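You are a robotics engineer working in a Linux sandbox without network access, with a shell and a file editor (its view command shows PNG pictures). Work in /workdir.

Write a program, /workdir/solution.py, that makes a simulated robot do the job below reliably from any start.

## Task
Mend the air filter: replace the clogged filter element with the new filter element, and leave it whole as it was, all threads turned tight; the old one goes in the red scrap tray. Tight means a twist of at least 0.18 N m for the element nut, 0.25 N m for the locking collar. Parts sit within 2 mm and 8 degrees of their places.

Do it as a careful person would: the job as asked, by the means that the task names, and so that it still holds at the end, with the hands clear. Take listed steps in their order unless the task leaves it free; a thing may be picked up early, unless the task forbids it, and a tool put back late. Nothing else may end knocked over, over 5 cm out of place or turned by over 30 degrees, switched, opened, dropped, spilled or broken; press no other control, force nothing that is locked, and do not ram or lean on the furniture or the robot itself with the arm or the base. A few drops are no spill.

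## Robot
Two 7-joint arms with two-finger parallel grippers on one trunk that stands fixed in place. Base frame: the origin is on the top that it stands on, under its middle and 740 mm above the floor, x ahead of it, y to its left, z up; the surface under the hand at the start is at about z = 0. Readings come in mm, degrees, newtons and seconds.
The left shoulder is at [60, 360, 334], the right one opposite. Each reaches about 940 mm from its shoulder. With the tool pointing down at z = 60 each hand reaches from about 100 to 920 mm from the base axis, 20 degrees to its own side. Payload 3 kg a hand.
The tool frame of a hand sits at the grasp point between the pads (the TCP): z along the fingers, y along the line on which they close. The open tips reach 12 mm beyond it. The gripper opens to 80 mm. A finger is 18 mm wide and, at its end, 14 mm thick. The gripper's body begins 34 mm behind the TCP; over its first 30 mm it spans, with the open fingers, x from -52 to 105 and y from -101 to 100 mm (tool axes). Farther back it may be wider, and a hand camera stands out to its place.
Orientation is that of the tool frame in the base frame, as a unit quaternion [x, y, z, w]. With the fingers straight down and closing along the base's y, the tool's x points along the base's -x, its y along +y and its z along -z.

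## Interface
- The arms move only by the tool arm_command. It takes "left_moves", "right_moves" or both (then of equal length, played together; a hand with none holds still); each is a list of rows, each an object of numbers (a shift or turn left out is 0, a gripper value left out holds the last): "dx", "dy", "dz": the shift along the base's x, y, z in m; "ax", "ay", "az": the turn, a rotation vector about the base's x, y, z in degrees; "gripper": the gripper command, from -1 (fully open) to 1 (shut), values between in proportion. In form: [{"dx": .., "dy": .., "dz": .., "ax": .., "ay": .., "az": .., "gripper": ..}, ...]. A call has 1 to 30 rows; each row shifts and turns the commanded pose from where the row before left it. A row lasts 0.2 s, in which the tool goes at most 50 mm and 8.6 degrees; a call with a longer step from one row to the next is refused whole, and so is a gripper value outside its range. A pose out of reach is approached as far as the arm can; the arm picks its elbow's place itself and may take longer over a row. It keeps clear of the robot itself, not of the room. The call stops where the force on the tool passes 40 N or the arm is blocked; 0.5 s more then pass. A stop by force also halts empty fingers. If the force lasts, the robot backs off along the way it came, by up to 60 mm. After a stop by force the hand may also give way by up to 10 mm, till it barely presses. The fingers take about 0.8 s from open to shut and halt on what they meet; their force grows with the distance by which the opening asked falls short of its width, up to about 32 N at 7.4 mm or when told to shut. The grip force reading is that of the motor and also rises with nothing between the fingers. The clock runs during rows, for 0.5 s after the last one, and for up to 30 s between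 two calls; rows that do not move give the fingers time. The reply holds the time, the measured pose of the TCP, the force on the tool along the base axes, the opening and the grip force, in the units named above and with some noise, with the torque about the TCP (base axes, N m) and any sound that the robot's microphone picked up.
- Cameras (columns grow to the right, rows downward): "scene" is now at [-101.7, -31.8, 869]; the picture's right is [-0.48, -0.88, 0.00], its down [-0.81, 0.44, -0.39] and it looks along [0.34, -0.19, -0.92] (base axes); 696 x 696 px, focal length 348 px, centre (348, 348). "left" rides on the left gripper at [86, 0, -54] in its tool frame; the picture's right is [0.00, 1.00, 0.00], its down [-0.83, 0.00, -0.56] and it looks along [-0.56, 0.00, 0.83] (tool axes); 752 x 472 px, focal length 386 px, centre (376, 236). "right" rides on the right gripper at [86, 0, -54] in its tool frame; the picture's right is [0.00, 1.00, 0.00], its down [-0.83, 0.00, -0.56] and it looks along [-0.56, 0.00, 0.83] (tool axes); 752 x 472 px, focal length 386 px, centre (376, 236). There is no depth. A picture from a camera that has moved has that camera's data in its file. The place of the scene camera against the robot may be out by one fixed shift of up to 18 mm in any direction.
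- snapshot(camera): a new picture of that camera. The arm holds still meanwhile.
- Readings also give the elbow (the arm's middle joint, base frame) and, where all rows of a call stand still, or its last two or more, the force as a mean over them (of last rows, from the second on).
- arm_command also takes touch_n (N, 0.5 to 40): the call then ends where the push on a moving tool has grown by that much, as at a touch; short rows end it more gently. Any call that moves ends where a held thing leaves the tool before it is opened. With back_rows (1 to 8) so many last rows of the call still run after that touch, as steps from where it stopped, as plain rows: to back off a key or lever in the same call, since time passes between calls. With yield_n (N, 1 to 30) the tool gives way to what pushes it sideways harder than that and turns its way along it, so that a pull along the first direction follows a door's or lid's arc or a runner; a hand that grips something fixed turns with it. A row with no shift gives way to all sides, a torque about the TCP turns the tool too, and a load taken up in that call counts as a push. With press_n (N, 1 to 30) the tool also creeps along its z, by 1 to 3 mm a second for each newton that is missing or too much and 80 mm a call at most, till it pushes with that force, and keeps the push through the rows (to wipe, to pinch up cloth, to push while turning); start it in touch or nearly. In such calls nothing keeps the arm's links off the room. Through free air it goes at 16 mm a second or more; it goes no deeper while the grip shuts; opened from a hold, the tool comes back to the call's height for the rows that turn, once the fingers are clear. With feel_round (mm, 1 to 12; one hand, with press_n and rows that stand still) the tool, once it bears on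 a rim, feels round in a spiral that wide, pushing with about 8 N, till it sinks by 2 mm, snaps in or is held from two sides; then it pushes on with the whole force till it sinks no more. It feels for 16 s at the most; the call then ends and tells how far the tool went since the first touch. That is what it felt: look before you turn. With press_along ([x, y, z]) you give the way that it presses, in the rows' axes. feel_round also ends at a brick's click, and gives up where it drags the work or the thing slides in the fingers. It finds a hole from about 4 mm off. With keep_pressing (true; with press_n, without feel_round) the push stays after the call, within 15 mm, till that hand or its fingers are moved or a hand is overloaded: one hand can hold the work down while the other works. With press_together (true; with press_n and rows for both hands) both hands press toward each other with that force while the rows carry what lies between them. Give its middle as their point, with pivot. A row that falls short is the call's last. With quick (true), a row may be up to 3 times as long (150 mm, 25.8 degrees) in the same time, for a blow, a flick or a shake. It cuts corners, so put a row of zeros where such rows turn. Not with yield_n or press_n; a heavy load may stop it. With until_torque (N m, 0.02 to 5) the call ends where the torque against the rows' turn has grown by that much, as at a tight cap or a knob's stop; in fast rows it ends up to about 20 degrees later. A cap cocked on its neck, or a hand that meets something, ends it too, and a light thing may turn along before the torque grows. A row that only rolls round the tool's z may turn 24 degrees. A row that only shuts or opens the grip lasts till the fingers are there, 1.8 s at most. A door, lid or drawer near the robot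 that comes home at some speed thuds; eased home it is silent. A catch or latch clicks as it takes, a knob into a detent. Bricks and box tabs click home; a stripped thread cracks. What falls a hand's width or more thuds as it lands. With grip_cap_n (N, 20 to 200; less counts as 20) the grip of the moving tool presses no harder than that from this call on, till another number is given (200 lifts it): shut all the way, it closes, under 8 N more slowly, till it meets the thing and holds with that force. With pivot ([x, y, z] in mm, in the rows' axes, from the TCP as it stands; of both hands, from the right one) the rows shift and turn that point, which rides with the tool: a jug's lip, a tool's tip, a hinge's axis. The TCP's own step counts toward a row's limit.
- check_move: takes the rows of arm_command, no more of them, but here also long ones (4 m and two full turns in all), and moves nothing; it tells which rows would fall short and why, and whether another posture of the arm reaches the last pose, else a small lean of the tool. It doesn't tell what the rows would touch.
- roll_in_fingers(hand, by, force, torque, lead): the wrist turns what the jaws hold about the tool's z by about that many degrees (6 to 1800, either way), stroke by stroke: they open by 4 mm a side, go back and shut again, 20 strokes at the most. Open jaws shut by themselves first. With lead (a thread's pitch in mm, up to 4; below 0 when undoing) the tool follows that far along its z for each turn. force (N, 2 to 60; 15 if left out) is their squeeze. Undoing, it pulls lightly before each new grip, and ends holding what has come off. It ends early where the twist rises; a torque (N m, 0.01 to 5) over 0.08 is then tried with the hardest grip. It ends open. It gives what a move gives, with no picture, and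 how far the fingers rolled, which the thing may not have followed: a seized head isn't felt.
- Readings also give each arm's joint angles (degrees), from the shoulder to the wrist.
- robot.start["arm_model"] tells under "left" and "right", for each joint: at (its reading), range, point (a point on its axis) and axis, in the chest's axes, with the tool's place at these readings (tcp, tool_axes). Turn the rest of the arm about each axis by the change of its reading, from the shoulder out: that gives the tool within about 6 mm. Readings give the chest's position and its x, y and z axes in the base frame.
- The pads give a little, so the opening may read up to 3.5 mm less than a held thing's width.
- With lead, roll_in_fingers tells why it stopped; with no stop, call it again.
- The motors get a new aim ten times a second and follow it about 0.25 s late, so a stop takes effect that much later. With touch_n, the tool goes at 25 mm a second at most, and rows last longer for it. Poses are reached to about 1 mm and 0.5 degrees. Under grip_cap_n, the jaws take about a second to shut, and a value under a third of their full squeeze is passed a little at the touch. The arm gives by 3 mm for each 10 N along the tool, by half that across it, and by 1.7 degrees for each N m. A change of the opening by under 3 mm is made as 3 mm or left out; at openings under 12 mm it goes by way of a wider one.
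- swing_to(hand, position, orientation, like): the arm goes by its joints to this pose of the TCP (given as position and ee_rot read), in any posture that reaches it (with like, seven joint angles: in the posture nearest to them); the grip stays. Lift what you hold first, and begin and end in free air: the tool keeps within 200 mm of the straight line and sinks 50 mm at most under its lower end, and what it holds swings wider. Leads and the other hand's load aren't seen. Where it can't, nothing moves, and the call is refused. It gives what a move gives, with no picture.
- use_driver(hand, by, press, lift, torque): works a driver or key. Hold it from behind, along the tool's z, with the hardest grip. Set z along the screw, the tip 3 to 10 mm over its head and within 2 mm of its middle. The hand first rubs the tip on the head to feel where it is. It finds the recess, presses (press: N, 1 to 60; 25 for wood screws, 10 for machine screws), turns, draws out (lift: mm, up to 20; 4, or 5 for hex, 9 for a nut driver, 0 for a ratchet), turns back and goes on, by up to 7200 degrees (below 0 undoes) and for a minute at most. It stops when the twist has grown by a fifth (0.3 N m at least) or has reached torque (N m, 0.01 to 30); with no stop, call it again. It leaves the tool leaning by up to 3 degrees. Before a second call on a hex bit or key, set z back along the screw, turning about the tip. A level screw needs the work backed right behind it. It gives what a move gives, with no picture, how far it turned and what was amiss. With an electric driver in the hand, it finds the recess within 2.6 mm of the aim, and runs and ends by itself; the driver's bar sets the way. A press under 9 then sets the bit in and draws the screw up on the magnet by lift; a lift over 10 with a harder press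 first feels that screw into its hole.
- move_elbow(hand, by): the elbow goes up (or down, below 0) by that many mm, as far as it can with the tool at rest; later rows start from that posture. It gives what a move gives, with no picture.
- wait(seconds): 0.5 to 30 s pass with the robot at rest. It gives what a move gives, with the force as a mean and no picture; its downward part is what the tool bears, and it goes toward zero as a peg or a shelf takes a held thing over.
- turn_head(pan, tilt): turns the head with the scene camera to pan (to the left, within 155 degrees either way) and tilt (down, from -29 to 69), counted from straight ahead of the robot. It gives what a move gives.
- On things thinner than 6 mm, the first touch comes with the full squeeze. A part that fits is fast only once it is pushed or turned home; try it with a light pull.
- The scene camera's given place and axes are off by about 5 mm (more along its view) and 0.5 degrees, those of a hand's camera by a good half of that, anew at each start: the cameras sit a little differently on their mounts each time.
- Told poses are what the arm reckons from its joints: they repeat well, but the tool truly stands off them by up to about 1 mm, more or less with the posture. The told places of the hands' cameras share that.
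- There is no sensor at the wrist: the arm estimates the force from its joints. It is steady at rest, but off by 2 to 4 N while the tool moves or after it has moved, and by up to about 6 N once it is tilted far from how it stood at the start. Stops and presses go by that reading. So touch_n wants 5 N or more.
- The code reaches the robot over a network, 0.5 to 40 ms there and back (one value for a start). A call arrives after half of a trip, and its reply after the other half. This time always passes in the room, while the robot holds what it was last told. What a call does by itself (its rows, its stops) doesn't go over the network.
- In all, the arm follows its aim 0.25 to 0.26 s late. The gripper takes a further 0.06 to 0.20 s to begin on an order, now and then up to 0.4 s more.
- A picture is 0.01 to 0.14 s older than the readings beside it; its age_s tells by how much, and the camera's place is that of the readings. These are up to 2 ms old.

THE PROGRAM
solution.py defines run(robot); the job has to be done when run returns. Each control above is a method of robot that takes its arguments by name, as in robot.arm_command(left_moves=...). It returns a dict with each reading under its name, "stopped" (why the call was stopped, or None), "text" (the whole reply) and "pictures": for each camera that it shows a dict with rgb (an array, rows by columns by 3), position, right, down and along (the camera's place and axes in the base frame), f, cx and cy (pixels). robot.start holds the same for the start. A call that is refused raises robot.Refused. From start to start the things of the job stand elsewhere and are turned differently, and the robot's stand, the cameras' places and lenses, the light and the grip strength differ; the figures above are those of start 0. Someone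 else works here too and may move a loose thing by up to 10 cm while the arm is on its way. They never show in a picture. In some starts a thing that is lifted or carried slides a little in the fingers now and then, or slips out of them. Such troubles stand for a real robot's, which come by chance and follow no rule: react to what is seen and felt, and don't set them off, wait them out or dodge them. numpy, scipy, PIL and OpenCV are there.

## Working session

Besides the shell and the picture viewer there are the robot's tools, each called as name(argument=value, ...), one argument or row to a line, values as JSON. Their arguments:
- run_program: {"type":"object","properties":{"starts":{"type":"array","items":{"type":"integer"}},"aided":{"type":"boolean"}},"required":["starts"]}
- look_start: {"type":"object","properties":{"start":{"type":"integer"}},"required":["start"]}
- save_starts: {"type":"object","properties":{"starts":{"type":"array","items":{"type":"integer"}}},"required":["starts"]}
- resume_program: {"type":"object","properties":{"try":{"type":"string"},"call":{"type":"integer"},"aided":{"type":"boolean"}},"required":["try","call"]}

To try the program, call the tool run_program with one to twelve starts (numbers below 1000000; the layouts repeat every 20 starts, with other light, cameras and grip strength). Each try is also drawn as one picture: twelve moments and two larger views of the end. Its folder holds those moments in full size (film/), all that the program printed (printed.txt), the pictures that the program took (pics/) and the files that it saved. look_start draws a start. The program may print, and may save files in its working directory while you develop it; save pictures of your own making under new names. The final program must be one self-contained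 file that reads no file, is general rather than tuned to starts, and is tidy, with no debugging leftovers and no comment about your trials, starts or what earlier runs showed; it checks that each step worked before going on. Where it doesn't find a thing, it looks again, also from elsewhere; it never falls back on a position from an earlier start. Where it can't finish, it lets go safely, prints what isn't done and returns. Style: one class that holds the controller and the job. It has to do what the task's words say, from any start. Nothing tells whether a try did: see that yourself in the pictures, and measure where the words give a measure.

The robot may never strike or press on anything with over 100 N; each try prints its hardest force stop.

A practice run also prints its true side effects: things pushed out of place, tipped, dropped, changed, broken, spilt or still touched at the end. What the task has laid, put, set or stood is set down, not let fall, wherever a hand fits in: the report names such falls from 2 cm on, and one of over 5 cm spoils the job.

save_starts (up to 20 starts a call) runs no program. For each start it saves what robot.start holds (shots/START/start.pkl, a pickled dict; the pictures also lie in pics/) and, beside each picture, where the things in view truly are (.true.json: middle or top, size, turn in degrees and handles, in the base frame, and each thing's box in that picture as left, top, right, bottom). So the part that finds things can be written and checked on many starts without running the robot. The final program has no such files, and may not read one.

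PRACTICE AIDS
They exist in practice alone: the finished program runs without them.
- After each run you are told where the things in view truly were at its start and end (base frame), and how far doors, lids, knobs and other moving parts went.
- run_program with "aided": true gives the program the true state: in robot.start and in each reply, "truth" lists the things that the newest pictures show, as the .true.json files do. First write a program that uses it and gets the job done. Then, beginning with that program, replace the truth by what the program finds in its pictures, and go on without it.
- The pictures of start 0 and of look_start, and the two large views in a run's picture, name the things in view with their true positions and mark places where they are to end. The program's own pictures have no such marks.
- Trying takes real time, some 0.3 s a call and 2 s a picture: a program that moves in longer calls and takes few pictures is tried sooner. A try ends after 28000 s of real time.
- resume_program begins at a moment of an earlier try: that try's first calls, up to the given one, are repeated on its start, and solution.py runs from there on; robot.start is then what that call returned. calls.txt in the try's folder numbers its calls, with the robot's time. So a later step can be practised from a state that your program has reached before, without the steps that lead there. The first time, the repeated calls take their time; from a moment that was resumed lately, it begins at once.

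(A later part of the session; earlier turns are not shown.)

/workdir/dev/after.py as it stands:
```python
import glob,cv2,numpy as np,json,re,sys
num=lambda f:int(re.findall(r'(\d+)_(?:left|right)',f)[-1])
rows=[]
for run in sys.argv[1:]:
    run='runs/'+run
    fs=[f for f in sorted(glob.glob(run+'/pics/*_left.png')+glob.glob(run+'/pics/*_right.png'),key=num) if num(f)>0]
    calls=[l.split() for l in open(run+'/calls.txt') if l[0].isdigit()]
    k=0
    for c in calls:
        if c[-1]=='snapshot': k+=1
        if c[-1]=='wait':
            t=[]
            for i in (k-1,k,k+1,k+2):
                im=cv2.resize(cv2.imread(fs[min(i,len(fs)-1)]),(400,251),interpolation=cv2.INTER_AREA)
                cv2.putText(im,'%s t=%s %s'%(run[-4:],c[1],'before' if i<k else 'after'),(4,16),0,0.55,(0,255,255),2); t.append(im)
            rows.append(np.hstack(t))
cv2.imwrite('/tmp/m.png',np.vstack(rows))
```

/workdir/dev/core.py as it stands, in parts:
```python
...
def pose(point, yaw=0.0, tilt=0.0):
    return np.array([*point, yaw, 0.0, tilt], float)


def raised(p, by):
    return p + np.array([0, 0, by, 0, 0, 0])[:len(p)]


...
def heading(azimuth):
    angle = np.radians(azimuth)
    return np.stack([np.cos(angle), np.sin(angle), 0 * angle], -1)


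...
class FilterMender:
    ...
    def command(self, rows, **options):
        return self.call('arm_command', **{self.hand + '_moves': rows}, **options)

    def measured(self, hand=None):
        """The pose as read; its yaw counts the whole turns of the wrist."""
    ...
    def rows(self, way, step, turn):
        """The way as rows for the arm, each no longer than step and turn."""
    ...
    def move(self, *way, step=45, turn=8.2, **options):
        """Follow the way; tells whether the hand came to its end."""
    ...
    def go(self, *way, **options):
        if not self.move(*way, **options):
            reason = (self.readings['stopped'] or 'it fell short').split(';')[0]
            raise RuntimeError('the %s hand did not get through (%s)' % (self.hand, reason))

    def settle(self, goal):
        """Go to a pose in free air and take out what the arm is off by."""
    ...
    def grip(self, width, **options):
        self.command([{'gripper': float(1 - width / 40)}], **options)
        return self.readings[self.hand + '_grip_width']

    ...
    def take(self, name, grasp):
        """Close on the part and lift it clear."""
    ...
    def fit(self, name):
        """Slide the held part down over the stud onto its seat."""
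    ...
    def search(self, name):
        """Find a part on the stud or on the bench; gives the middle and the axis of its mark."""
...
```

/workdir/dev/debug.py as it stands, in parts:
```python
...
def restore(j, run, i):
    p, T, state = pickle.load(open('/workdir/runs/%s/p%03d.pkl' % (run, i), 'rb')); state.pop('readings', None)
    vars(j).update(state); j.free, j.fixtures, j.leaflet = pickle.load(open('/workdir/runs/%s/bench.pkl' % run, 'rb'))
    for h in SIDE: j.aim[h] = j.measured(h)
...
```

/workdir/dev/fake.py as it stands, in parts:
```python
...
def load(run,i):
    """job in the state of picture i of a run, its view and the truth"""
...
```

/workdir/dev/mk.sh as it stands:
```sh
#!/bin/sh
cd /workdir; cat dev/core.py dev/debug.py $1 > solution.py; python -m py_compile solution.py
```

View /tmp/m.png

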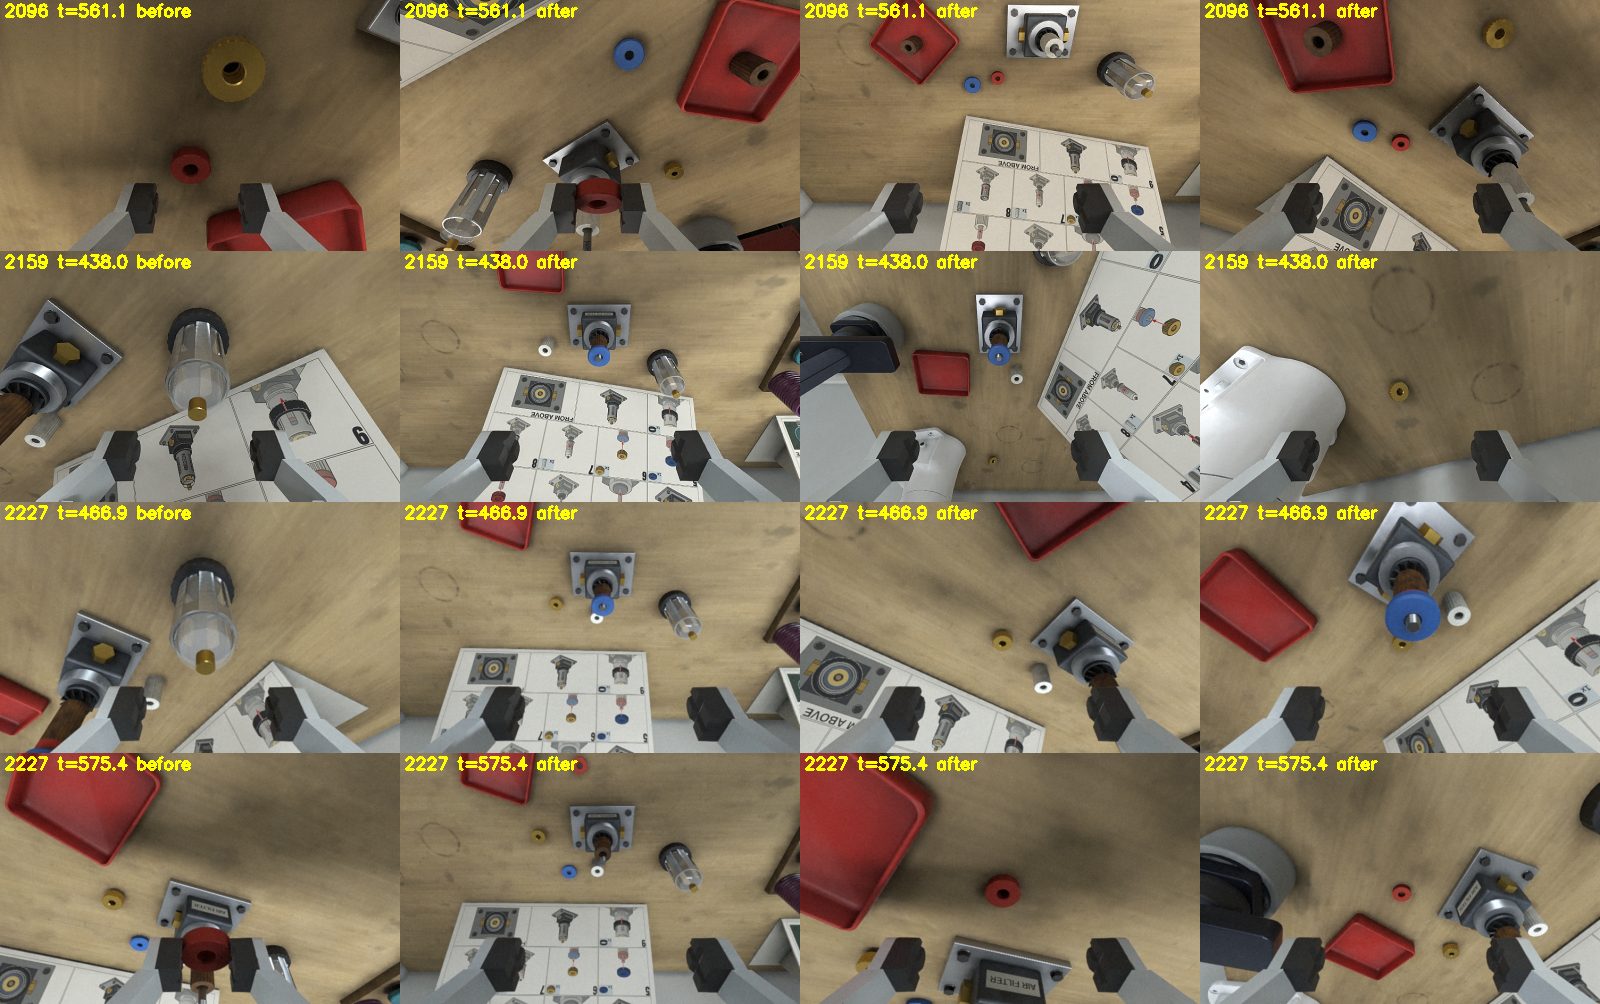

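run_program(
  starts=[3003,3024,3045,3066,3088,3109,3130,3151,3162,3187,3219,3220],
  aided=false,
)

```text
start 3003: the program ran to its end; ended at 1074 s after 884 calls; force stops 0; side effects: none; picture: runs/070_start3003/film.png
truly, at the start (base frame, mm): new filter element middle [316.0, -78.0, 18.0], turned 120.0 degrees; clear filter bowl middle [280.0, 10.0, 111.0], turned -90.0 degrees; slotted guard middle [280.0, 10.0, 100.0], turned -90.0 degrees; element nut middle [280.0, 10.0, 129.0], turned -90.0 degrees; locking collar middle [280.0, 10.0, 58.0], turned -90.0 degrees; scrap top [173.0, -102.0, 4.0], turned -84.0 degrees; filter leaflet middle [478.0, 29.0, 133.0], turned -91.0 degrees; ribbed grip middle [398.0, 395.0, 54.0], turned -90.0 degrees; fleece disc middle [322.0, 395.0, 30.0], turned -90.0 degrees; backing pad middle [398.0, 479.0, 20.0], turned -90.0 degrees
truly, at the end (base frame, mm): swirl ring middle [280.0, 10.0, 65.0], turned -90.0 degrees; new filter element middle [280.0, 10.0, 88.0], turned 121.0 degrees; baffle disc middle [281.0, 10.0, 118.0], turned -93.0 degrees; clear filter bowl middle [280.0, 10.0, 110.0], turned -91.0 degrees; slotted guard middle [280.0, 10.0, 100.0], turned -105.0 degrees; element nut middle [280.0, 10.0, 129.0], turned 58.0 degrees; locking collar middle [280.0, 10.0, 58.0], turned -108.0 degrees; clogged filter element middle [174.0, -101.0, 22.0], turned -93.0 degrees; scrap top [173.0, -102.0, 4.0], turned -83.0 degrees; filter leaflet middle [478.0, 29.0, 133.0], turned -91.0 degrees; red scrap tray middle [173.0, -102.0, 11.0], turned -83.0 degrees
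The filter is mended.

start 3024: the program ran to its end; ended at 958 s after 737 calls; force stops 1, the hardest at 40 N; side effects: none; picture: runs/070_start3024/film.png
truly, at the start (base frame, mm): new filter element middle [228.0, -130.0, 18.0], turned -81.0 degrees; clear filter bowl middle [280.0, 60.0, 111.0], turned -90.0 degrees; slotted guard middle [280.0, 60.0, 100.0], turned -90.0 degrees; element nut middle [280.0, 60.0, 129.0], turned -90.0 degrees; locking collar middle [280.0, 60.0, 58.0], turned -90.0 degrees; scrap top [326.0, -110.0, 4.0], turned -9.0 degrees; filter leaflet middle [559.0, -35.0, 133.0], turned -104.0 degrees; red scrap tray middle [326.0, -110.0, 11.0], turned -9.0 degrees
truly, at the end (base frame, mm): swirl ring middle [280.0, 60.0, 65.0], turned -90.0 degrees; new filter element middle [280.0, 59.0, 88.0], turned -55.0 degrees; baffle disc middle [280.0, 60.0, 118.0], turned 148.0 degrees; clear filter bowl middle [280.0, 61.0, 110.0], turned -90.0 degrees; slotted guard middle [280.0, 60.0, 100.0], turned -91.0 degrees; element nut middle [280.0, 60.0, 129.0], turned 32.0 degrees; locking collar middle [280.0, 60.0, 58.0], turned -63.0 degrees; clogged filter element middle [326.0, -107.0, 22.0], turned -155.0 degrees; scrap top [326.0, -110.0, 4.0], turned -9.0 degrees; red scrap tray middle [326.0, -110.0, 11.0], turned -9.0 degrees; filter leaflet middle [559.0, -35.0, 133.0], turned -104.0 degrees
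The filter is mended.

start 3045: the program ran to its end; ended at 1101 s after 849 calls; force stops 0; side effects: none; picture: runs/070_start3045/film.png
truly, at the start (base frame, mm): new filter element middle [192.0, 12.0, 18.0], turned 13.0 degrees; clear filter bowl middle [280.0, 60.0, 111.0], turned -90.0 degrees; slotted guard middle [280.0, 60.0, 100.0], turned -90.0 degrees; element nut middle [280.0, 60.0, 129.0], turned -90.0 degrees; locking collar middle [280.0, 60.0, 58.0], turned -90.0 degrees; scrap top [256.0, -153.0, 4.0], turned 81.0 degrees; filter leaflet middle [525.0, -33.0, 133.0], turned -93.0 degrees; ribbed grip middle [398.0, 445.0, 54.0], turned -90.0 degrees
truly, at the end (base frame, mm): swirl ring middle [280.0, 60.0, 65.0], turned -90.0 degrees; new filter element middle [280.0, 60.0, 88.0], turned -63.0 degrees; baffle disc middle [280.0, 59.0, 118.0], turned 164.0 degrees; clear filter bowl middle [280.0, 61.0, 110.0], turned -90.0 degrees; slotted guard middle [280.0, 61.0, 100.0], turned -89.0 degrees; element nut middle [280.0, 60.0, 129.0], turned 77.0 degrees; locking collar middle [280.0, 60.0, 58.0], turned -108.0 degrees; clogged filter element middle [255.0, -153.0, 22.0], turned -105.0 degrees; scrap top [256.0, -153.0, 4.0], turned 81.0 degrees; filter leaflet middle [525.0, -33.0, 133.0], turned -93.0 degrees; red scrap tray middle [256.0, -153.0, 11.0], turned 81.0 degrees
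The filter is mended.

start 3066: the program ran to its end; ended at 1164 s after 913 calls; force stops 0; side effects: none; picture: runs/070_start3066/film.png
truly, at the start (base frame, mm): new filter element middle [279.0, -126.0, 18.0], turned -151.0 degrees; clear filter bowl middle [230.0, 10.0, 111.0], turned -90.0 degrees; slotted guard middle [230.0, 10.0, 100.0], turned -90.0 degrees; element nut middle [230.0, 10.0, 129.0], turned -90.0 degrees; locking collar middle [230.0, 10.0, 58.0], turned -90.0 degrees; scrap top [132.0, -18.0, 4.0], turned -175.0 degrees; filter leaflet middle [533.0, 13.0, 133.0], turned -82.0 degrees; ribbed grip middle [348.0, 395.0, 54.0], turned -90.0 degrees
truly, at the end (base frame, mm): swirl ring middle [230.0, 10.0, 65.0], turned -90.0 degrees; new filter element middle [231.0, 10.0, 88.0], turned -151.0 degrees; baffle disc middle [230.0, 10.0, 118.0], turned -154.0 degrees; clear filter bowl middle [230.0, 10.0, 110.0], turned -90.0 degrees; slotted guard middle [230.0, 10.0, 100.0], turned -90.0 degrees; element nut middle [230.0, 10.0, 129.0], turned -86.0 degrees; locking collar middle [230.0, 10.0, 58.0], turned -77.0 degrees; clogged filter element middle [129.0, -12.0, 22.0], turned 108.0 degrees; scrap top [132.0, -18.0, 4.0], turned -175.0 degrees; red scrap tray middle [132.0, -18.0, 11.0], turned -175.0 degrees; filter leaflet middle [533.0, 13.0, 133.0], turned -82.0 degrees
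Trying again: the fingers did not close on the seal.
The filter is mended.

start 3088: the program ran to its end; ended at 1266 s after 1025 calls; force stops 0; side effects: none; picture: runs/070_start3088/film.png
truly, at the start (base frame, mm): new filter element middle [329.0, -103.0, 18.0], turned -87.0 degrees; clear filter bowl middle [280.0, 60.0, 111.0], turned -90.0 degrees; slotted guard middle [280.0, 60.0, 100.0], turned -90.0 degrees; element nut middle [280.0, 60.0, 129.0], turned -90.0 degrees; locking collar middle [280.0, 60.0, 58.0], turned -90.0 degrees; scrap top [148.0, -83.0, 4.0], turned 74.0 degrees; filter leaflet middle [529.0, 166.0, 133.0], turned -72.0 degrees; ribbed grip middle [398.0, 445.0, 54.0], turned -90.0 degrees; fleece disc middle [322.0, 445.0, 30.0], turned -90.0 degrees
truly, at the end (base frame, mm): swirl ring middle [280.0, 60.0, 65.0], turned -90.0 degrees; new filter element middle [281.0, 60.0, 88.0], turned -112.0 degrees; baffle disc middle [280.0, 59.0, 118.0], turned -79.0 degrees; clear filter bowl middle [280.0, 60.0, 110.0], turned -92.0 degrees; slotted guard middle [280.0, 60.0, 100.0], turned -89.0 degrees; element nut middle [280.0, 60.0, 129.0], turned 10.0 degrees; locking collar middle [280.0, 60.0, 58.0], turned -101.0 degrees; clogged filter element middle [150.0, -85.0, 22.0], turned -115.0 degrees; scrap top [148.0, -83.0, 4.0], turned 75.0 degrees; filter leaflet middle [529.0, 166.0, 133.0], turned -72.0 degrees; red scrap tray middle [148.0, -83.0, 11.0], turned 75.0 degrees
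The filter is mended.

start 3109: the program ran to its end; ended at 954 s after 731 calls; force stops 0; side effects: none; picture: runs/070_start3109/film.png
truly, at the start (base frame, mm): new filter element middle [403.0, -134.0, 18.0], turned -13.0 degrees; clear filter bowl middle [280.0, 10.0, 111.0], turned -90.0 degrees; slotted guard middle [280.0, 10.0, 100.0], turned -90.0 degrees; element nut middle [280.0, 10.0, 129.0], turned -90.0 degrees; locking collar middle [280.0, 10.0, 58.0], turned -90.0 degrees; scrap top [275.0, -220.0, 4.0], turned -90.0 degrees; filter leaflet middle [562.0, 86.0, 133.0], turned -95.0 degrees; red scrap tray middle [275.0, -220.0, 11.0], turned -90.0 degrees
truly, at the end (base frame, mm): swirl ring middle [280.0, 10.0, 65.0], turned -90.0 degrees; new filter element middle [279.0, 10.0, 88.0], turned -61.0 degrees; baffle disc middle [280.0, 10.0, 118.0], turned 116.0 degrees; clear filter bowl middle [280.0, 11.0, 110.0], turned -90.0 degrees; slotted guard middle [280.0, 10.0, 100.0], turned -91.0 degrees; element nut middle [280.0, 10.0, 129.0], turned 73.0 degrees; locking collar middle [280.0, 10.0, 58.0], turned -49.0 degrees; clogged filter element middle [276.0, -213.0, 22.0], turned -56.0 degrees; scrap top [275.0, -220.0, 4.0], turned -90.0 degrees; filter leaflet middle [562.0, 86.0, 133.0], turned -95.0 degrees; red scrap tray middle [275.0, -220.0, 11.0], turned -90.0 degrees
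The filter is mended.

start 3130: the program ran to its end; ended at 1113 s after 879 calls; force stops 0; side effects: none; picture: runs/070_start3130/film.png
truly, at the start (base frame, mm): new filter element middle [202.0, -73.0, 18.0], turned 86.0 degrees; clear filter bowl middle [280.0, -40.0, 111.0], turned -90.0 degrees; slotted guard middle [280.0, -40.0, 100.0], turned -90.0 degrees; element nut middle [280.0, -40.0, 129.0], turned -90.0 degrees; locking collar middle [280.0, -40.0, 58.0], turned -90.0 degrees; scrap top [275.0, -270.0, 4.0], turned -90.0 degrees; filter leaflet middle [520.0, -23.0, 133.0], turned -86.0 degrees
truly, at the end (base frame, mm): swirl ring middle [280.0, -40.0, 65.0], turned -91.0 degrees; new filter element middle [280.0, -40.0, 88.0], turned 57.0 degrees; clear filter bowl middle [280.0, -40.0, 110.0], turned -90.0 degrees; slotted guard middle [280.0, -40.0, 100.0], turned -90.0 degrees; element nut middle [280.0, -40.0, 129.0], turned 27.0 degrees; locking collar middle [280.0, -40.0, 58.0], turned -116.0 degrees; clogged filter element middle [275.0, -264.0, 22.0], turned -24.0 degrees; scrap top [275.0, -270.0, 4.0], turned -90.0 degrees; filter leaflet middle [520.0, -23.0, 133.0], turned -86.0 degrees; red scrap tray middle [275.0, -270.0, 11.0], turned -90.0 degrees
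The filter is mended.

start 3151: the program ran to its end; ended at 1050 s after 848 calls; force stops 0; side effects: none; picture: runs/070_start3151/film.png
truly, at the start (base frame, mm): new filter element middle [190.0, 21.0, 18.0], turned -126.0 degrees; clear filter bowl middle [280.0, 60.0, 111.0], turned -90.0 degrees; slotted guard middle [280.0, 60.0, 100.0], turned -90.0 degrees; element nut middle [280.0, 60.0, 129.0], turned -90.0 degrees; locking collar middle [280.0, 60.0, 58.0], turned -90.0 degrees; scrap top [340.0, -94.0, 4.0], turned 63.0 degrees; ribbed grip middle [398.0, 445.0, 54.0], turned -90.0 degrees; filter leaflet middle [555.0, 2.0, 133.0], turned -85.0 degrees; fleece disc middle [322.0, 445.0, 30.0], turned -90.0 degrees; backing pad middle [398.0, 529.0, 20.0], turned -90.0 degrees
truly, at the end (base frame, mm): swirl ring middle [280.0, 60.0, 65.0], turned -91.0 degrees; new filter element middle [281.0, 61.0, 88.0], turned 173.0 degrees; baffle disc middle [280.0, 59.0, 118.0], turned -79.0 degrees; clear filter bowl middle [281.0, 60.0, 110.0], turned -89.0 degrees; slotted guard middle [280.0, 60.0, 100.0], turned -91.0 degrees; element nut middle [280.0, 60.0, 129.0], turned 124.0 degrees; locking collar middle [280.0, 60.0, 58.0], turned -71.0 degrees; clogged filter element middle [341.0, -93.0, 22.0], turned -80.0 degrees; scrap top [340.0, -94.0, 4.0], turned 63.0 degrees; red scrap tray middle [340.0, -94.0, 11.0], turned 63.0 degrees; filter leaflet middle [555.0, 2.0, 133.0], turned -85.0 degrees
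The filter is mended.

start 3162: the program ran to its end; ended at 1131 s after 970 calls; force stops 0; side effects: none; picture: runs/070_start3162/film.png
truly, at the start (base frame, mm): new filter element middle [9.0, -104.0, 18.0], turned 151.0 degrees; clear filter bowl middle [180.0, 60.0, 111.0], turned -90.0 degrees; slotted guard middle [180.0, 60.0, 100.0], turned -90.0 degrees; element nut middle [180.0, 60.0, 129.0], turned -90.0 degrees; locking collar middle [180.0, 60.0, 58.0], turned -90.0 degrees; scrap top [167.0, -113.0, 4.0], turned 69.0 degrees; filter leaflet middle [391.0, 114.0, 133.0], turned -85.0 degrees; ribbed grip middle [298.0, 445.0, 54.0], turned -90.0 degrees
truly, at the end (base frame, mm): swirl ring middle [180.0, 60.0, 65.0], turned -90.0 degrees; new filter element middle [180.0, 60.0, 88.0], turned -137.0 degrees; baffle disc middle [180.0, 61.0, 118.0], turned -136.0 degrees; clear filter bowl middle [180.0, 61.0, 111.0], turned -89.0 degrees; slotted guard middle [180.0, 60.0, 100.0], turned -93.0 degrees; element nut middle [180.0, 60.0, 129.0], turned 110.0 degrees; locking collar middle [180.0, 60.0, 58.0], turned -96.0 degrees; clogged filter element middle [169.0, -113.0, 22.0], turned -90.0 degrees; scrap top [167.0, -113.0, 4.0], turned 69.0 degrees; filter leaflet middle [391.0, 114.0, 133.0], turned -85.0 degrees; red scrap tray middle [167.0, -113.0, 11.0], turned 69.0 degrees
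The filter is mended.

start 3187: the program ran to its end; ended at 1069 s after 850 calls; force stops 0; side effects: none; picture: runs/070_start3187/film.png
truly, at the start (base frame, mm): new filter element middle [352.0, 51.0, 18.0], turned -12.0 degrees; clear filter bowl middle [280.0, 60.0, 111.0], turned -90.0 degrees; slotted guard middle [280.0, 60.0, 100.0], turned -90.0 degrees; element nut middle [280.0, 60.0, 129.0], turned -90.0 degrees; locking collar middle [280.0, 60.0, 58.0], turned -90.0 degrees; scrap top [169.0, -92.0, 4.0], turned 70.0 degrees; filter leaflet middle [554.0, -50.0, 133.0], turned -91.0 degrees; ribbed grip middle [398.0, 445.0, 54.0], turned -90.0 degrees
truly, at the end (base frame, mm): swirl ring middle [280.0, 61.0, 65.0], turned -90.0 degrees; new filter element middle [279.0, 60.0, 88.0], turned 26.0 degrees; baffle disc middle [280.0, 60.0, 118.0], turned 30.0 degrees; clear filter bowl middle [280.0, 60.0, 110.0], turned -90.0 degrees; slotted guard middle [279.0, 60.0, 100.0], turned -90.0 degrees; element nut middle [280.0, 60.0, 129.0], turned 54.0 degrees; locking collar middle [280.0, 60.0, 58.0], turned -76.0 degrees; clogged filter element middle [169.0, -94.0, 22.0], turned -128.0 degrees; scrap top [169.0, -92.0, 4.0], turned 70.0 degrees; red scrap tray middle [169.0, -92.0, 11.0], turned 70.0 degrees; filter leaflet middle [554.0, -50.0, 133.0], turned -91.0 degrees
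Trying again: the left hand did not get through (stopped in row 4 (left hand): the held thing left the tool).
The filter is mended.

start 3219: the program ran to its end; ended at 1113 s after 847 calls; force stops 0; side effects: none; picture: runs/070_start3219/film.png
truly, at the start (base frame, mm): new filter element middle [264.0, -88.0, 18.0], turned 148.0 degrees; clear filter bowl middle [230.0, 10.0, 111.0], turned -90.0 degrees; slotted guard middle [230.0, 10.0, 100.0], turned -90.0 degrees; element nut middle [230.0, 10.0, 129.0], turned -90.0 degrees; locking collar middle [230.0, 10.0, 58.0], turned -90.0 degrees; scrap top [114.0, -92.0, 4.0], turned -95.0 degrees; filter leaflet middle [453.0, -1.0, 133.0], turned -102.0 degrees; ribbed grip middle [348.0, 395.0, 54.0], turned -90.0 degrees
truly, at the end (base frame, mm): swirl ring middle [230.0, 10.0, 65.0], turned -90.0 degrees; new filter element middle [230.0, 11.0, 88.0], turned -138.0 degrees; baffle disc middle [230.0, 11.0, 118.0], turned 160.0 degrees; clear filter bowl middle [230.0, 11.0, 110.0], turned -90.0 degrees; slotted guard middle [230.0, 10.0, 100.0], turned -87.0 degrees; element nut middle [230.0, 10.0, 129.0], turned 71.0 degrees; locking collar middle [230.0, 10.0, 58.0], turned -130.0 degrees; clogged filter element middle [115.0, -95.0, 22.0], turned -50.0 degrees; scrap top [114.0, -92.0, 4.0], turned -95.0 degrees; filter leaflet middle [453.0, -1.0, 133.0], turned -102.0 degrees; red scrap tray middle [114.0, -92.0, 11.0], turned -95.0 degrees
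The filter is mended.

start 3220: the program ran to its end; ended at 882 s after 667 calls; force stops 0; side effects: none; picture: runs/070_start3220/film.png
truly, at the start (base frame, mm): new filter element middle [292.0, -195.0, 18.0], turned 57.0 degrees; clear filter bowl middle [280.0, -40.0, 111.0], turned -90.0 degrees; slotted guard middle [280.0, -40.0, 100.0], turned -90.0 degrees; element nut middle [280.0, -40.0, 129.0], turned -90.0 degrees; locking collar middle [280.0, -40.0, 58.0], turned -90.0 degrees; scrap top [184.0, -244.0, 4.0], turned -109.0 degrees; filter leaflet middle [618.0, -143.0, 133.0], turned -92.0 degrees
truly, at the end (base frame, mm): swirl ring middle [280.0, -40.0, 65.0], turned -91.0 degrees; new filter element middle [280.0, -40.0, 88.0], turned 60.0 degrees; clear filter bowl middle [280.0, -40.0, 110.0], turned -90.0 degrees; slotted guard middle [280.0, -40.0, 100.0], turned -91.0 degrees; element nut middle [280.0, -40.0, 129.0], turned 81.0 degrees; locking collar middle [280.0, -40.0, 58.0], turned -91.0 degrees; clogged filter element middle [185.0, -245.0, 22.0], turned 178.0 degrees; scrap top [184.0, -244.0, 4.0], turned -109.0 degrees; red scrap tray middle [184.0, -244.0, 11.0], turned -109.0 degrees; filter leaflet middle [618.0, -143.0, 133.0], turned -92.0 degrees
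The filter is mended.
```

```bash
cd /workdir && python3 - <<'E'
import glob,re,pickle,os,numpy as np
out=[]
for run in sorted(glob.glob('runs/0[4-6]*')):
    f=run+'/log.txt'
    if not os.path.exists(f): continue
    L=open(f).read()
    if 'The filter is mended' not in open(run+'/printed.txt').read(): continue
    m=re.search(r"END.*'guard': \(\[([^\]]*)\], ([-\d.]+)",L); b=re.search(r"END.*'bowl': \(\[([^\]]*)\], ([-\d.]+)",L)
    if not m: continue
    seq=[]
    for p in sorted(glob.glob(run+'/p*.pkl')):
        _,T,st=pickle.load(open(p,'rb'))
        if 'guard' in T and 'bowl' in T:
            d=(T['guard']['yaw']-T['bowl']['yaw']+180)%360-180
            key=(int(d),'bowl' in st['fitted'] or T['bowl']['centre'][2]>100)
            if not seq or abs(seq[-1][0]-key[0])>1 or seq[-1][1]!=key[1]: seq.append(key)
    out.append((run[5:],float(m.group(2))+90,float(b.group(2))+90,seq,'DROP' in L or 'left the tool' in L))
print(len(out)); g=np.array([o[1] for o in out]); print(np.sort(g).astype(int).tolist())
for o in out:
    if abs(o[1])>6: print(o)
E
python3 dev/after.py 070_start3066 070_start3187
```

```text
59
[-10, -9, -5, -5, -5, -5, -5, -3, -2, -2, -2, -2, -2, -2, -1, -1, -1, 0, 0, 0, 0, 0, 0, 0, 0, 0, 0, 0, 0, 0, 0, 0, 0, 0, 0, 0, 0, 1, 1, 1, 1, 1, 1, 1, 1, 2, 2, 3, 3, 3, 3, 3, 4, 4, 5, 5, 6, 9, 10]
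('042_start109', -9.0, -1.0, [(0, True), (0, False), (1, True), (1, False), (-8, True)], True)
('042_start118', 10.0, 2.0, [(0, True), (0, False), (7, True)], False)
('048_start122', 9.0, 0.0, [(0, True), (0, False), (10, True)], False)
('066_start150', -10.0, 0.0, [(0, True), (0, False), (-10, True)], True)
```

View /tmp/m.png

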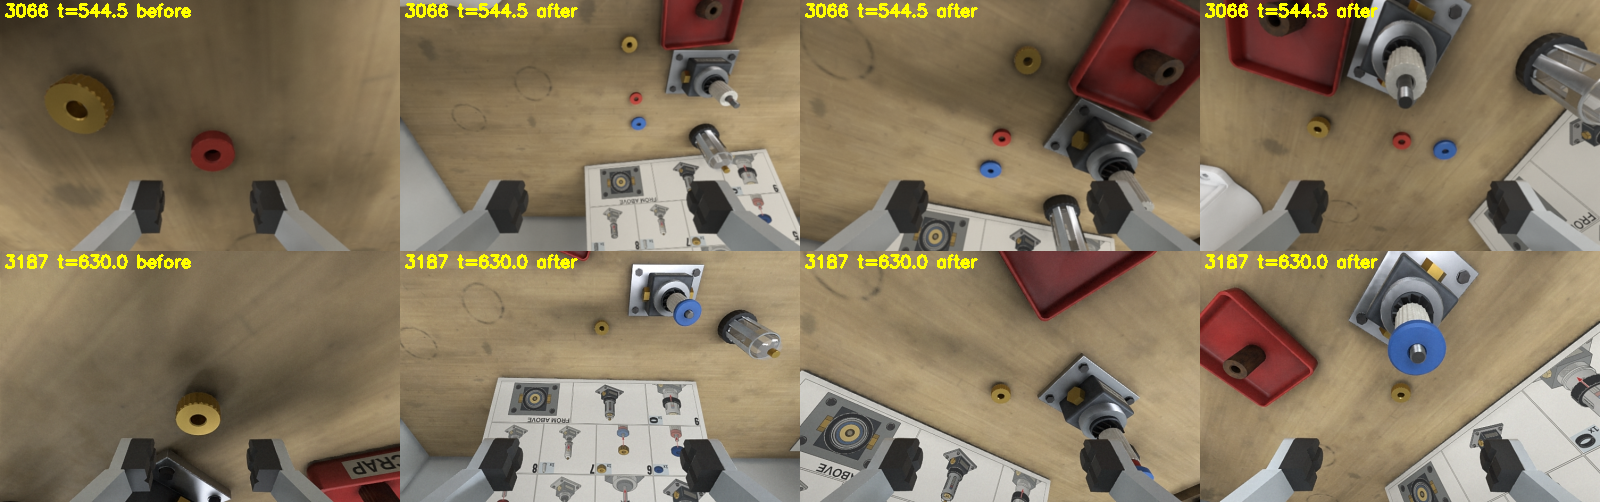

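```bash
cd /workdir && for r in 048_start122 066_start150 042_start118; do echo == $r; grep -n "bring bowl filter" -A12 runs/$r/log.txt | cut -c1-200 | tail -13; done
```

```text
== 048_start122
109: 684  825.6 >> bring bowl filter left
110- 686  825.6    plan left [ 339.1 -168.3   97.5  -77.2    0.     0. ]
111- 690  829.2    look p036 [ 327.8 -118.7  165.   -77.2    0.     0. ] tray [11.  -4.9]; bowl [-0.6 -0.2]; old element [-1.6 -2. ]
112- 693  830.5    look p037 [ 339.1 -168.3  137.   -77.2    0.     0. ] bowl [-0.2 -0.9]
113- 695  832.0 >> take bowl [ 339.8 -168.9   97.5  -77.2    0.     0. ] left
114- 698  836.7    held bowl [ 0.3  0.  43.5  0. ] tcp [ 339.2 -168.5  117.5] w 37.6
115- 704  849.5        {'touch_n': 7} p [180.3  59.1 158.3] F [0.7, 0.6, -1.8] Tz -0.21 w 37.6 stopped in row 8 (left hand): changed by as much as was asked
116- 705  867.0        {'press_n': 8, 'feel_round': 5, 'press_along': [0, 0, -1]} p [180.6  58.  153.4] F [-1.2, 1.9, 7.5] Tz -0.37 w 37.6  the left tool went since the first touch: [-0.1, -0.7, -0.3]
117- 706  868.4    !! SLID bowl [ 2.5  0.5 42.4  0. ] tcp [180.4  58.1 153.4] w 58.5
118- 708  869.5    done {'bowl': ([180.0, 60.0, 111.0], -90.0, 0)}
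119- 708  869.5 >> turn_collar left
120- 712  872.1    look p039 [180.3  59.8 300.  -54.6   0.    0. ] tray [-0.2 -0.1]
121- 752  884.2    collar_arc right (np.int64(-95), np.int64(-60))
== 066_start150
135: 659  829.2 >> bring bowl filter left
136- 661  829.2    plan left [324.  106.8  97.5 -58.8   0.    0. ]
137- 665  831.7    look p048 [297.6 150.3 165.  -58.8   0.    0. ] bowl [ 1.6 -0.4]
138- 668  833.0    look p049 [324.  106.8 137.  -58.8   0.    0. ] bowl [0.1 0.8]
139- 671  834.5 >> take bowl [324.1 103.8  97.5 -58.8   0.    0. ] left
140- 674  839.3    held bowl [-1.9 -0.1 63.   0. ] tcp [323.9 103.8 118. ] w 12.2
141- 674  839.3        {} p [323.9 103.8 118. ] F [-0.1, 1.2, -0.4] Tz -0.23 w 12.2 stopped in row 2 (left hand): the held thing left the tool
142- 674  839.3    !! FAIL in take : the left hand did not get through (stopped in row 2 (left hand): the held thing left the tool)
143- 674  839.3 >> empty_hand left
144- 675  840.8       wait {'seconds': 1.0} p [324.  103.8 118. ] F [-0.4, 0.5, -1.4] Tz -0.23 w 8.9 
145- 678  844.8 >> search bowl left
146- 684  848.8    look p050 [274.1 103.8 310.    0.    0.    0. ] bowl [0.2 0. ]
147- 696  859.3    inspect bowl [324.6 103.2 104.1] p054 (array([325. , 103.2, 103.8]), [0.0, 0.0, 1.0]) true [325.0, 103.0, 55.0] 0
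== 042_start118
102: 462  663.3 >> bring bowl filter left
103- 464  663.3    plan left [356.9  86.2  97.5 -42.7   0.    0. ]
104- 468  666.3    look p031 [319.5 120.7 165.  -42.7   0.    0. ] bowl [-0.5 -1.2]
105- 471  667.6    look p032 [356.9  86.2 137.  -42.7   0.    0. ] bowl [ 0.1 -1.8]
106- 473  669.2 >> take bowl [357.1  87.2  97.5 -42.7   0.    0. ] left
107- 476  674.0    held bowl [ 0.9  0.4 43.5  0. ] tcp [356.7  87.  118.5] w 37.7
108- 483  687.8        {'touch_n': 7} p [280.3 -41.1 154.2] F [1.3, 1.3, 1.0] Tz 0.11 w 37.7 stopped in row 11 (left hand): changed by as much as was asked
109- 484  688.9    !! SLID bowl [-0.8  0.1 43.3  0. ] tcp [279.6 -39.8 154.3] w 57.7
110- 486  690.1    done {'bowl': ([280.0, -40.0, 111.0], -87.0, 0)}
111- 486  690.1 >> turn_collar left
112- 490  692.9    look p034 [189.5  53.9 300.  -46.5   0.    0. ] tray [-0.2  4.1]; old element [ 0.5 -0.7]
113- 508  694.8    collar_arc left (np.int64(30), np.int64(105))
114- 518  710.9    stroke collar 75.0 True undone 1005 F [2.7, 6.3, 3.3] yaw -117.0 z 63.0 elbow [290. 226. 523.]
```

```bash
cd /workdir && cat > /tmp/x.py <<'E'
_cmd = FilterMender.command
def _split(self, rows, **o):
    def show(tag):
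        T = self.robot.T
        print(tag, self.measured()[:4], 'Fz', self.readings[self.hand + '_ft_force'][2], [(T[n]['yaw'], T[n]['centre'][2], T[n]['tilt']) for n in ('bowl', 'guard', 'collar')])
    if 'touch_n' in o and self.held and len(rows) > 8:
        for i in range(0, len(rows), 6):
            r = _cmd(self, rows[i:i + 6], **o); show('down')
            if r['stopped']: break
        return r
    r = _cmd(self, rows, **o); show('%2d %s' % (len(rows), list(o)))
    return r
FilterMender.command = _split
def experiment(j):
    restore(j, '042_start118', 32)
    j.missed = []
    g = np.array([357.1, 87.2, 97.5, -42.7, 0, 0])
    j.take('bowl', g); j.fit('bowl')
E
sh dev/mk.sh /tmp/x.py
```

```text
(no output)
```

resume_program(
  try="042_start118",
  call=473,
  aided=true,
)

```text
start 118: the program ran to its end; ended at 691 s after 16 calls; force stops 0; side effects: none; picture: runs/071_start118/film.png
truly, at the start (base frame, mm): new filter element middle [320.0, -123.0, 18.0], turned 165.0 degrees; clear filter bowl middle [280.0, -40.0, 111.0], turned -90.0 degrees; slotted guard middle [280.0, -40.0, 100.0], turned -90.0 degrees; element nut middle [280.0, -40.0, 129.0], turned -90.0 degrees; locking collar middle [280.0, -40.0, 58.0], turned -90.0 degrees; scrap top [186.0, -128.0, 4.0], turned -165.0 degrees; filter leaflet middle [607.0, -79.0, 133.0], turned -96.0 degrees; ribbed grip middle [398.0, 345.0, 54.0], turned -90.0 degrees
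truly, at the end (base frame, mm): swirl ring middle [280.0, -40.0, 65.0], turned -90.0 degrees; new filter element middle [280.0, -40.0, 88.0], turned -137.0 degrees; baffle disc middle [280.0, -39.0, 118.0], turned -165.0 degrees; clear filter bowl middle [279.0, -40.0, 111.0], turned -90.0 degrees; slotted guard middle [280.0, -40.0, 100.0], turned -90.0 degrees; element nut middle [280.0, -40.0, 129.0], turned 86.0 degrees; locking collar middle [280.0, -40.0, 63.0], turned -43.0 degrees; clogged filter element middle [189.0, -129.0, 22.0], turned -163.0 degrees; scrap top [186.0, -128.0, 4.0], turned -165.0 degrees; red scrap tray middle [186.0, -128.0, 11.0], turned -165.0 degrees; filter leaflet middle [607.0, -79.0, 133.0], turned -96.0 degrees; fleece disc middle [322.0, 345.0, 30.0], turned -90.0 degrees; exhaust ring middle [246.0, 341.0, 20.0], turned -90.0 degrees; ribbed grip middle [398.0, 345.0, 54.0], turned -90.0 degrees
 8 ['touch_n'] [357.1  86.7  98.1 -42.6] Fz 1.9 [(-86.0, 55.0, 0), (-86.0, 44.0, 0), (-37.0, 9.0, 0)]
 1 ['grip_cap_n'] [357.1  86.7  98.  -42.6] Fz 2.2 [(-86.0, 55.0, 0), (-86.0, 44.0, 0), (-37.0, 9.0, 0)]
 2 [] [356.6  87.2 117.7 -42.6] Fz -0.3 [(-86.0, 74.0, 0), (-86.0, 64.0, 0), (-37.0, 22.0, 0)]
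 7 [] [279.1 -40.5 243.2 -46.7] Fz -0.7 [(-90.0, 200.0, 0), (-90.0, 189.0, 0), (-41.0, 148.0, 0)]
 1 [] [278.7 -40.3 249.8 -46.7] Fz 0.1 [(-90.0, 207.0, 0), (-90.0, 196.0, 0), (-41.0, 154.0, 0)]
down [278.9 -40.9 235.6 -46.6] Fz 1.3 [(-90.0, 192.0, 0), (-90.0, 182.0, 0), (-41.0, 140.0, 0)]
down [278.6 -40.4 220.3 -46.7] Fz 0.8 [(-90.0, 177.0, 0), (-90.0, 167.0, 0), (-41.0, 125.0, 0)]
down [278.6 -40.7 205.2 -46.6] Fz 1.7 [(-90.0, 162.0, 1), (-90.0, 152.0, 1), (-41.0, 110.0, 1)]
down [278.9 -40.  190.1 -46.6] Fz -1.4 [(-90.0, 147.0, 1), (-90.0, 136.0, 1), (-41.0, 95.0, 1)]
down [278.9 -39.8 175.  -46.7] Fz 0.8 [(-90.0, 132.0, 1), (-90.0, 121.0, 1), (-41.0, 80.0, 1)]
down [278.8 -40.3 159.8 -46.7] Fz 1.1 [(-90.0, 116.0, 2), (-90.0, 106.0, 2), (-43.0, 65.0, 1)]
down [279.7 -40.9 154.3 -46.7] Fz 0.7 [(-90.0, 111.0, 0), (-90.0, 100.0, 0), (-43.0, 63.0, 0)]
 1 [] [278.8 -40.6 154.2 -46.7] Fz -0.1 [(-90.0, 111.0, 0), (-90.0, 100.0, 0), (-43.0, 63.0, 0)]
 3 [] [278.5 -40.5 194.4 -46.5] Fz 0.5 [(-90.0, 111.0, 0), (-90.0, 100.0, 0), (-43.0, 63.0, 0)]
```

```bash
cd /workdir && cat > /tmp/x.py <<'E'
def experiment(j):
    restore(j, '042_start118', 32)
    j.missed = []
    g = np.array([357.1, 87.2, 97.5, -42.7, 0, 0])
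    j.take('bowl', g); j.fit('bowl')
    s = j.robot; rng = np.random.default_rng(1)
    def rel():
        return (s.T['guard']['yaw'] - s.T['bowl']['yaw'] + 180) % 360 - 180
    base = pose([279.3, -40.4, 153.5], -46.7)
    res = {}
    for i in range(20):
        off = np.r_[rng.uniform(0.3, 2.0) * heading(rng.uniform(0, 360)), 0, 0, 0]
        for mode in ('now', 'slow'):
            r = [rel()]
            j.settle(raised(base, 30)); j.move(base, step=5, touch_n=8); j.grip(0, grip_cap_n=200)
            j.move(raised(base, 60), step=5); r.append(rel())
            goal = base + off
            j.settle(raised(goal, 60))
            if mode == 'now':
                j.move(raised(goal, -6), step=2.5, touch_n=7)
            else:
                j.move(raised(goal, 18), step=2.5, touch_n=7); j.move(raised(goal, -6), step=0.8, touch_n=7)
            r.append(rel()); felt = 0
            for _ in range(2):
                if j.measured()[2] > base[2] + 2.5:
                    j.command([{}, {}], press_n=8, feel_round=5, press_along=[0, 0, -1]); j.aim[j.hand] = j.measured(); felt += 1
            r.append(rel()); z = j.measured()[2]
            j.grip(58); r.append(rel())
            j.go(raised(j.aim[j.hand], 30), step=15)
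            res.setdefault(mode, []).append('%.1f:%s%s' % (np.linalg.norm(off), ','.join('%d' % d for d in np.diff(r)), 'f' * felt))
    for m in res: print(m, ' '.join(res[m]))
E
sh dev/mk.sh /tmp/x.py
```

```text
(no output)
```

resume_program(
  try="042_start118",
  call=473,
  aided=true,
)

```text
start 118: the program ran to its end; ended at 1560 s after 453 calls; force stops 0; side effects: none; picture: runs/072_start118/film.png
truly, at the start (base frame, mm): new filter element middle [320.0, -123.0, 18.0], turned 165.0 degrees; clear filter bowl middle [280.0, -40.0, 111.0], turned -90.0 degrees; slotted guard middle [280.0, -40.0, 100.0], turned -90.0 degrees; element nut middle [280.0, -40.0, 129.0], turned -90.0 degrees; locking collar middle [280.0, -40.0, 58.0], turned -90.0 degrees; scrap top [186.0, -128.0, 4.0], turned -165.0 degrees; filter leaflet middle [607.0, -79.0, 133.0], turned -96.0 degrees; ribbed grip middle [398.0, 345.0, 54.0], turned -90.0 degrees
truly, at the end (base frame, mm): swirl ring middle [281.0, -40.0, 65.0], turned -89.0 degrees; new filter element middle [281.0, -40.0, 88.0], turned -136.0 degrees; baffle disc middle [280.0, -40.0, 118.0], turned -163.0 degrees; clear filter bowl middle [280.0, -39.0, 111.0], turned -81.0 degrees; slotted guard middle [280.0, -40.0, 100.0], turned -82.0 degrees; element nut middle [280.0, -40.0, 129.0], turned 86.0 degrees; locking collar middle [280.0, -40.0, 63.0], turned -80.0 degrees; clogged filter element middle [189.0, -129.0, 22.0], turned -163.0 degrees; scrap top [186.0, -128.0, 4.0], turned -165.0 degrees; red scrap tray middle [186.0, -128.0, 11.0], turned -165.0 degrees; filter leaflet middle [607.0, -79.0, 133.0], turned -96.0 degrees; fleece disc middle [322.0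, 345.0, 30.0], turned -90.0 degrees; exhaust ring middle [246.0, 341.0, 20.0], turned -90.0 degrees; ribbed grip middle [398.0, 345.0, 54.0], turned -90.0 degrees
now 1.2:0,1,0,0 0.5:0,8,0,1f 0.8:0,11,0,0 1.7:0,0,0,0 1.2:0,0,6,0f 1.6:0,-1,0,0 0.9:0,1,0,-1 0.8:0,0,0,0 0.5:0,-1,0,0 0.6:0,3,0,0 1.6:0,-8,0,0 1.1:0,-7,0,0 1.9:1,-6,0,1 1.2:0,-1,0,0 0.6:1,-4,0,0 1.2:0,-12,2,0f 1.4:0,1,0,0f 1.3:0,0,1,0f 0.4:0,1,0,0 1.1:0,-1,0,0
slow 1.2:0,0,0,-1 0.5:-1,-2,0,0 0.8:0,1,0,0 1.7:0,0,0,0 1.2:0,0,0,0f 1.6:0,4,0,0 0.9:0,3,0,0 0.8:0,1,0,0 0.5:1,0,0,0 0.6:1,0,0,0 1.6:0,-6,1,0f 1.1:0,0,3,0f 1.9:0,-2,-1,1f 1.2:1,-3,0,0 0.6:0,1,0,0 1.2:0,0,0,0 1.4:0,-3,0,0 1.3:-1,0,0,0 0.4:0,5,0,-1 1.1:0,-1,0,1
```

```bash
cd /workdir && python3 - <<'E'
s=open('/tmp/x.py').read()
s=s.replace("default_rng(1)","default_rng(2)").replace("range(20)","range(24)").replace("for mode in ('now', 'slow'):","for mode in ((18, 0.8), (14, 0.4), (12, 0.2)):")
s=s.replace("j.move(raised(goal, 18), step=2.5, touch_n=7); j.move(raised(goal, -6), step=0.8, touch_n=7)","j.move(raised(goal, mode[0]), step=2.5, touch_n=7); j.move(raised(goal, -6), step=mode[1], touch_n=7)")
s=s.replace("""append('%.1f:%s%s' % (np.linalg.norm(off), ','.join('%d' % d for d in np.diff(r)), 'f' * felt))""","""append('%d%s' % (r[-1] - r[0], 'f' * felt))""")
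open('/tmp/x.py','w').write(s)
E
sh dev/mk.sh /tmp/x.py
```

```text
(no output)
```

resume_program(
  try="042_start118",
  call=473,
  aided=true,
)

```text
start 118: the program ran to its end; ended at 2646 s after 947 calls; force stops 3, the hardest at 40 N; side effects: none; picture: runs/073_start118/film.png
truly, at the start (base frame, mm): new filter element middle [320.0, -123.0, 18.0], turned 165.0 degrees; clear filter bowl middle [280.0, -40.0, 111.0], turned -90.0 degrees; slotted guard middle [280.0, -40.0, 100.0], turned -90.0 degrees; element nut middle [280.0, -40.0, 129.0], turned -90.0 degrees; locking collar middle [280.0, -40.0, 58.0], turned -90.0 degrees; scrap top [186.0, -128.0, 4.0], turned -165.0 degrees; filter leaflet middle [607.0, -79.0, 133.0], turned -96.0 degrees; ribbed grip middle [398.0, 345.0, 54.0], turned -90.0 degrees
truly, at the end (base frame, mm): swirl ring middle [279.0, -40.0, 65.0], turned -90.0 degrees; new filter element middle [281.0, -40.0, 88.0], turned -136.0 degrees; baffle disc middle [280.0, -40.0, 118.0], turned -164.0 degrees; clear filter bowl middle [281.0, -42.0, 115.0], turned -78.0 degrees; slotted guard middle [280.0, -41.0, 108.0], turned -61.0 degrees; element nut middle [280.0, -40.0, 129.0], turned 87.0 degrees; locking collar middle [279.0, -39.0, 66.0], turned 29.0 degrees; clogged filter element middle [189.0, -129.0, 22.0], turned -163.0 degrees; scrap top [186.0, -128.0, 4.0], turned -165.0 degrees; red scrap tray middle [186.0, -128.0, 11.0], turned -165.0 degrees; filter leaflet middle [607.0, -79.0, 133.0], turned -96.0 degrees; fleece disc middle [322.0, 345.0, 30.0], turned -90.0 degrees; exhaust ring middle [246.0, 341.0, 20.0], turned -90.0 degrees; ribbed grip middle [398.0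, 345.0, 54.0], turned -90.0 degrees
(18, 0.8) -1 1 3 2 8ff -1 1 0 0 13 1 1 -5ff 1 -1 0 1 0 2 1 -4f 2f 1 0
(14, 0.4) -1 2 -27 1 1 -4 1 0 1 -5 2 3 0 1 0 0 1f 0 2 0 2 1 0 -2
(12, 0.2) 1f 1 -1 -1 3 1 -5 6 -1 12 5 -1 -1 1 -1 0 0 1 -2 1 -5f -1 0 0
```

```bash
cd /workdir && grep -n "passed\|limit\|40 N\|MOVED" runs/073_start118/log.txt | cut -c1-210 | head -30; echo; tail -8 runs/073_start118/log.txt | cut -c1-210; grep -c . runs/073_start118/log.txt
```

```text
17: 174 1026.4        {'touch_n': 7} p [279.1 -41.4 165.5] F [2.3, 4.4, 6.0] Tz 0.0 w 23.6 stopped in row 17 (left hand): passed its limit at 40 N (the readings are from after the stop)
45: 484 1694.0        {'press_n': 8, 'feel_round': 5, 'press_along': [0, 0, -1]} p [280.3 -42.3 160.3] F [2.1, 2.0, 5.7] Tz 0.05 w 37.4 stopped in row 2 (left hand): passed its limit at 40 N (the readings are f
46: 485 1697.4        {'press_n': 8, 'feel_round': 5, 'press_along': [0, 0, -1]} p [279.2 -43.4 162.7] F [2.7, 3.8, 6.3] Tz 0.08 w 37.3 stopped in row 2 (left hand): passed its limit at 40 N (the readings are f

 860 2476.5        {'touch_n': 7} p [278.3 -40.6 152.7] F [1.5, -1.0, 0.8] Tz 0.15 w 43.2 stopped in row 19 (left hand): changed by as much as was asked
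 871 2497.3        {'touch_n': 7} p [278.9 -39.6 154.2] F [-0.1, 2.2, 1.8] Tz 0.16 w 43.0 stopped in row 26 (left hand): changed by as much as was asked
 883 2523.6        {'touch_n': 7} p [278.7 -40.  153. ] F [2.0, 0.7, 1.2] Tz 0.03 w 43.1 stopped in row 16 (left hand): changed by as much as was asked
 896 2555.0        {'touch_n': 7} p [279.1 -40.1 153.6] F [-0.2, 0.8, 1.6] Tz 0.12 w 42.8 stopped in row 10 (left hand): changed by as much as was asked
 913 2580.8        {'touch_n': 7} p [279.7 -40.2 153.4] F [1.2, 1.6, 2.8] Tz 0.02 w 43.0 stopped in row 27 (left hand): changed by as much as was asked
 926 2607.0        {'touch_n': 7} p [279.3 -39.9 153.8] F [0.3, 1.0, 2.0] Tz 0.11 w 43.0 stopped in row 14 (left hand): changed by as much as was asked
 945 2644.4        {'touch_n': 7} p [280.2 -40.  153.1] F [0.3, -1.1, 2.3] Tz 0.03 w 43.2 stopped in row 18 (left hand): changed by as much as was asked
 947 2646.3 END cpu 4 {'swirl': ([279.0, -40.0, 65.0], -90.0, 0), 'new element': ([281.0, -40.0, 88.0], -136.0, 0), 'seal': ([279.0, -40.0, 110.0], -11.0, 0), 'baffle': ([280.0, -40.0, 118.0], -164.0, 0), 'bowl
86
```

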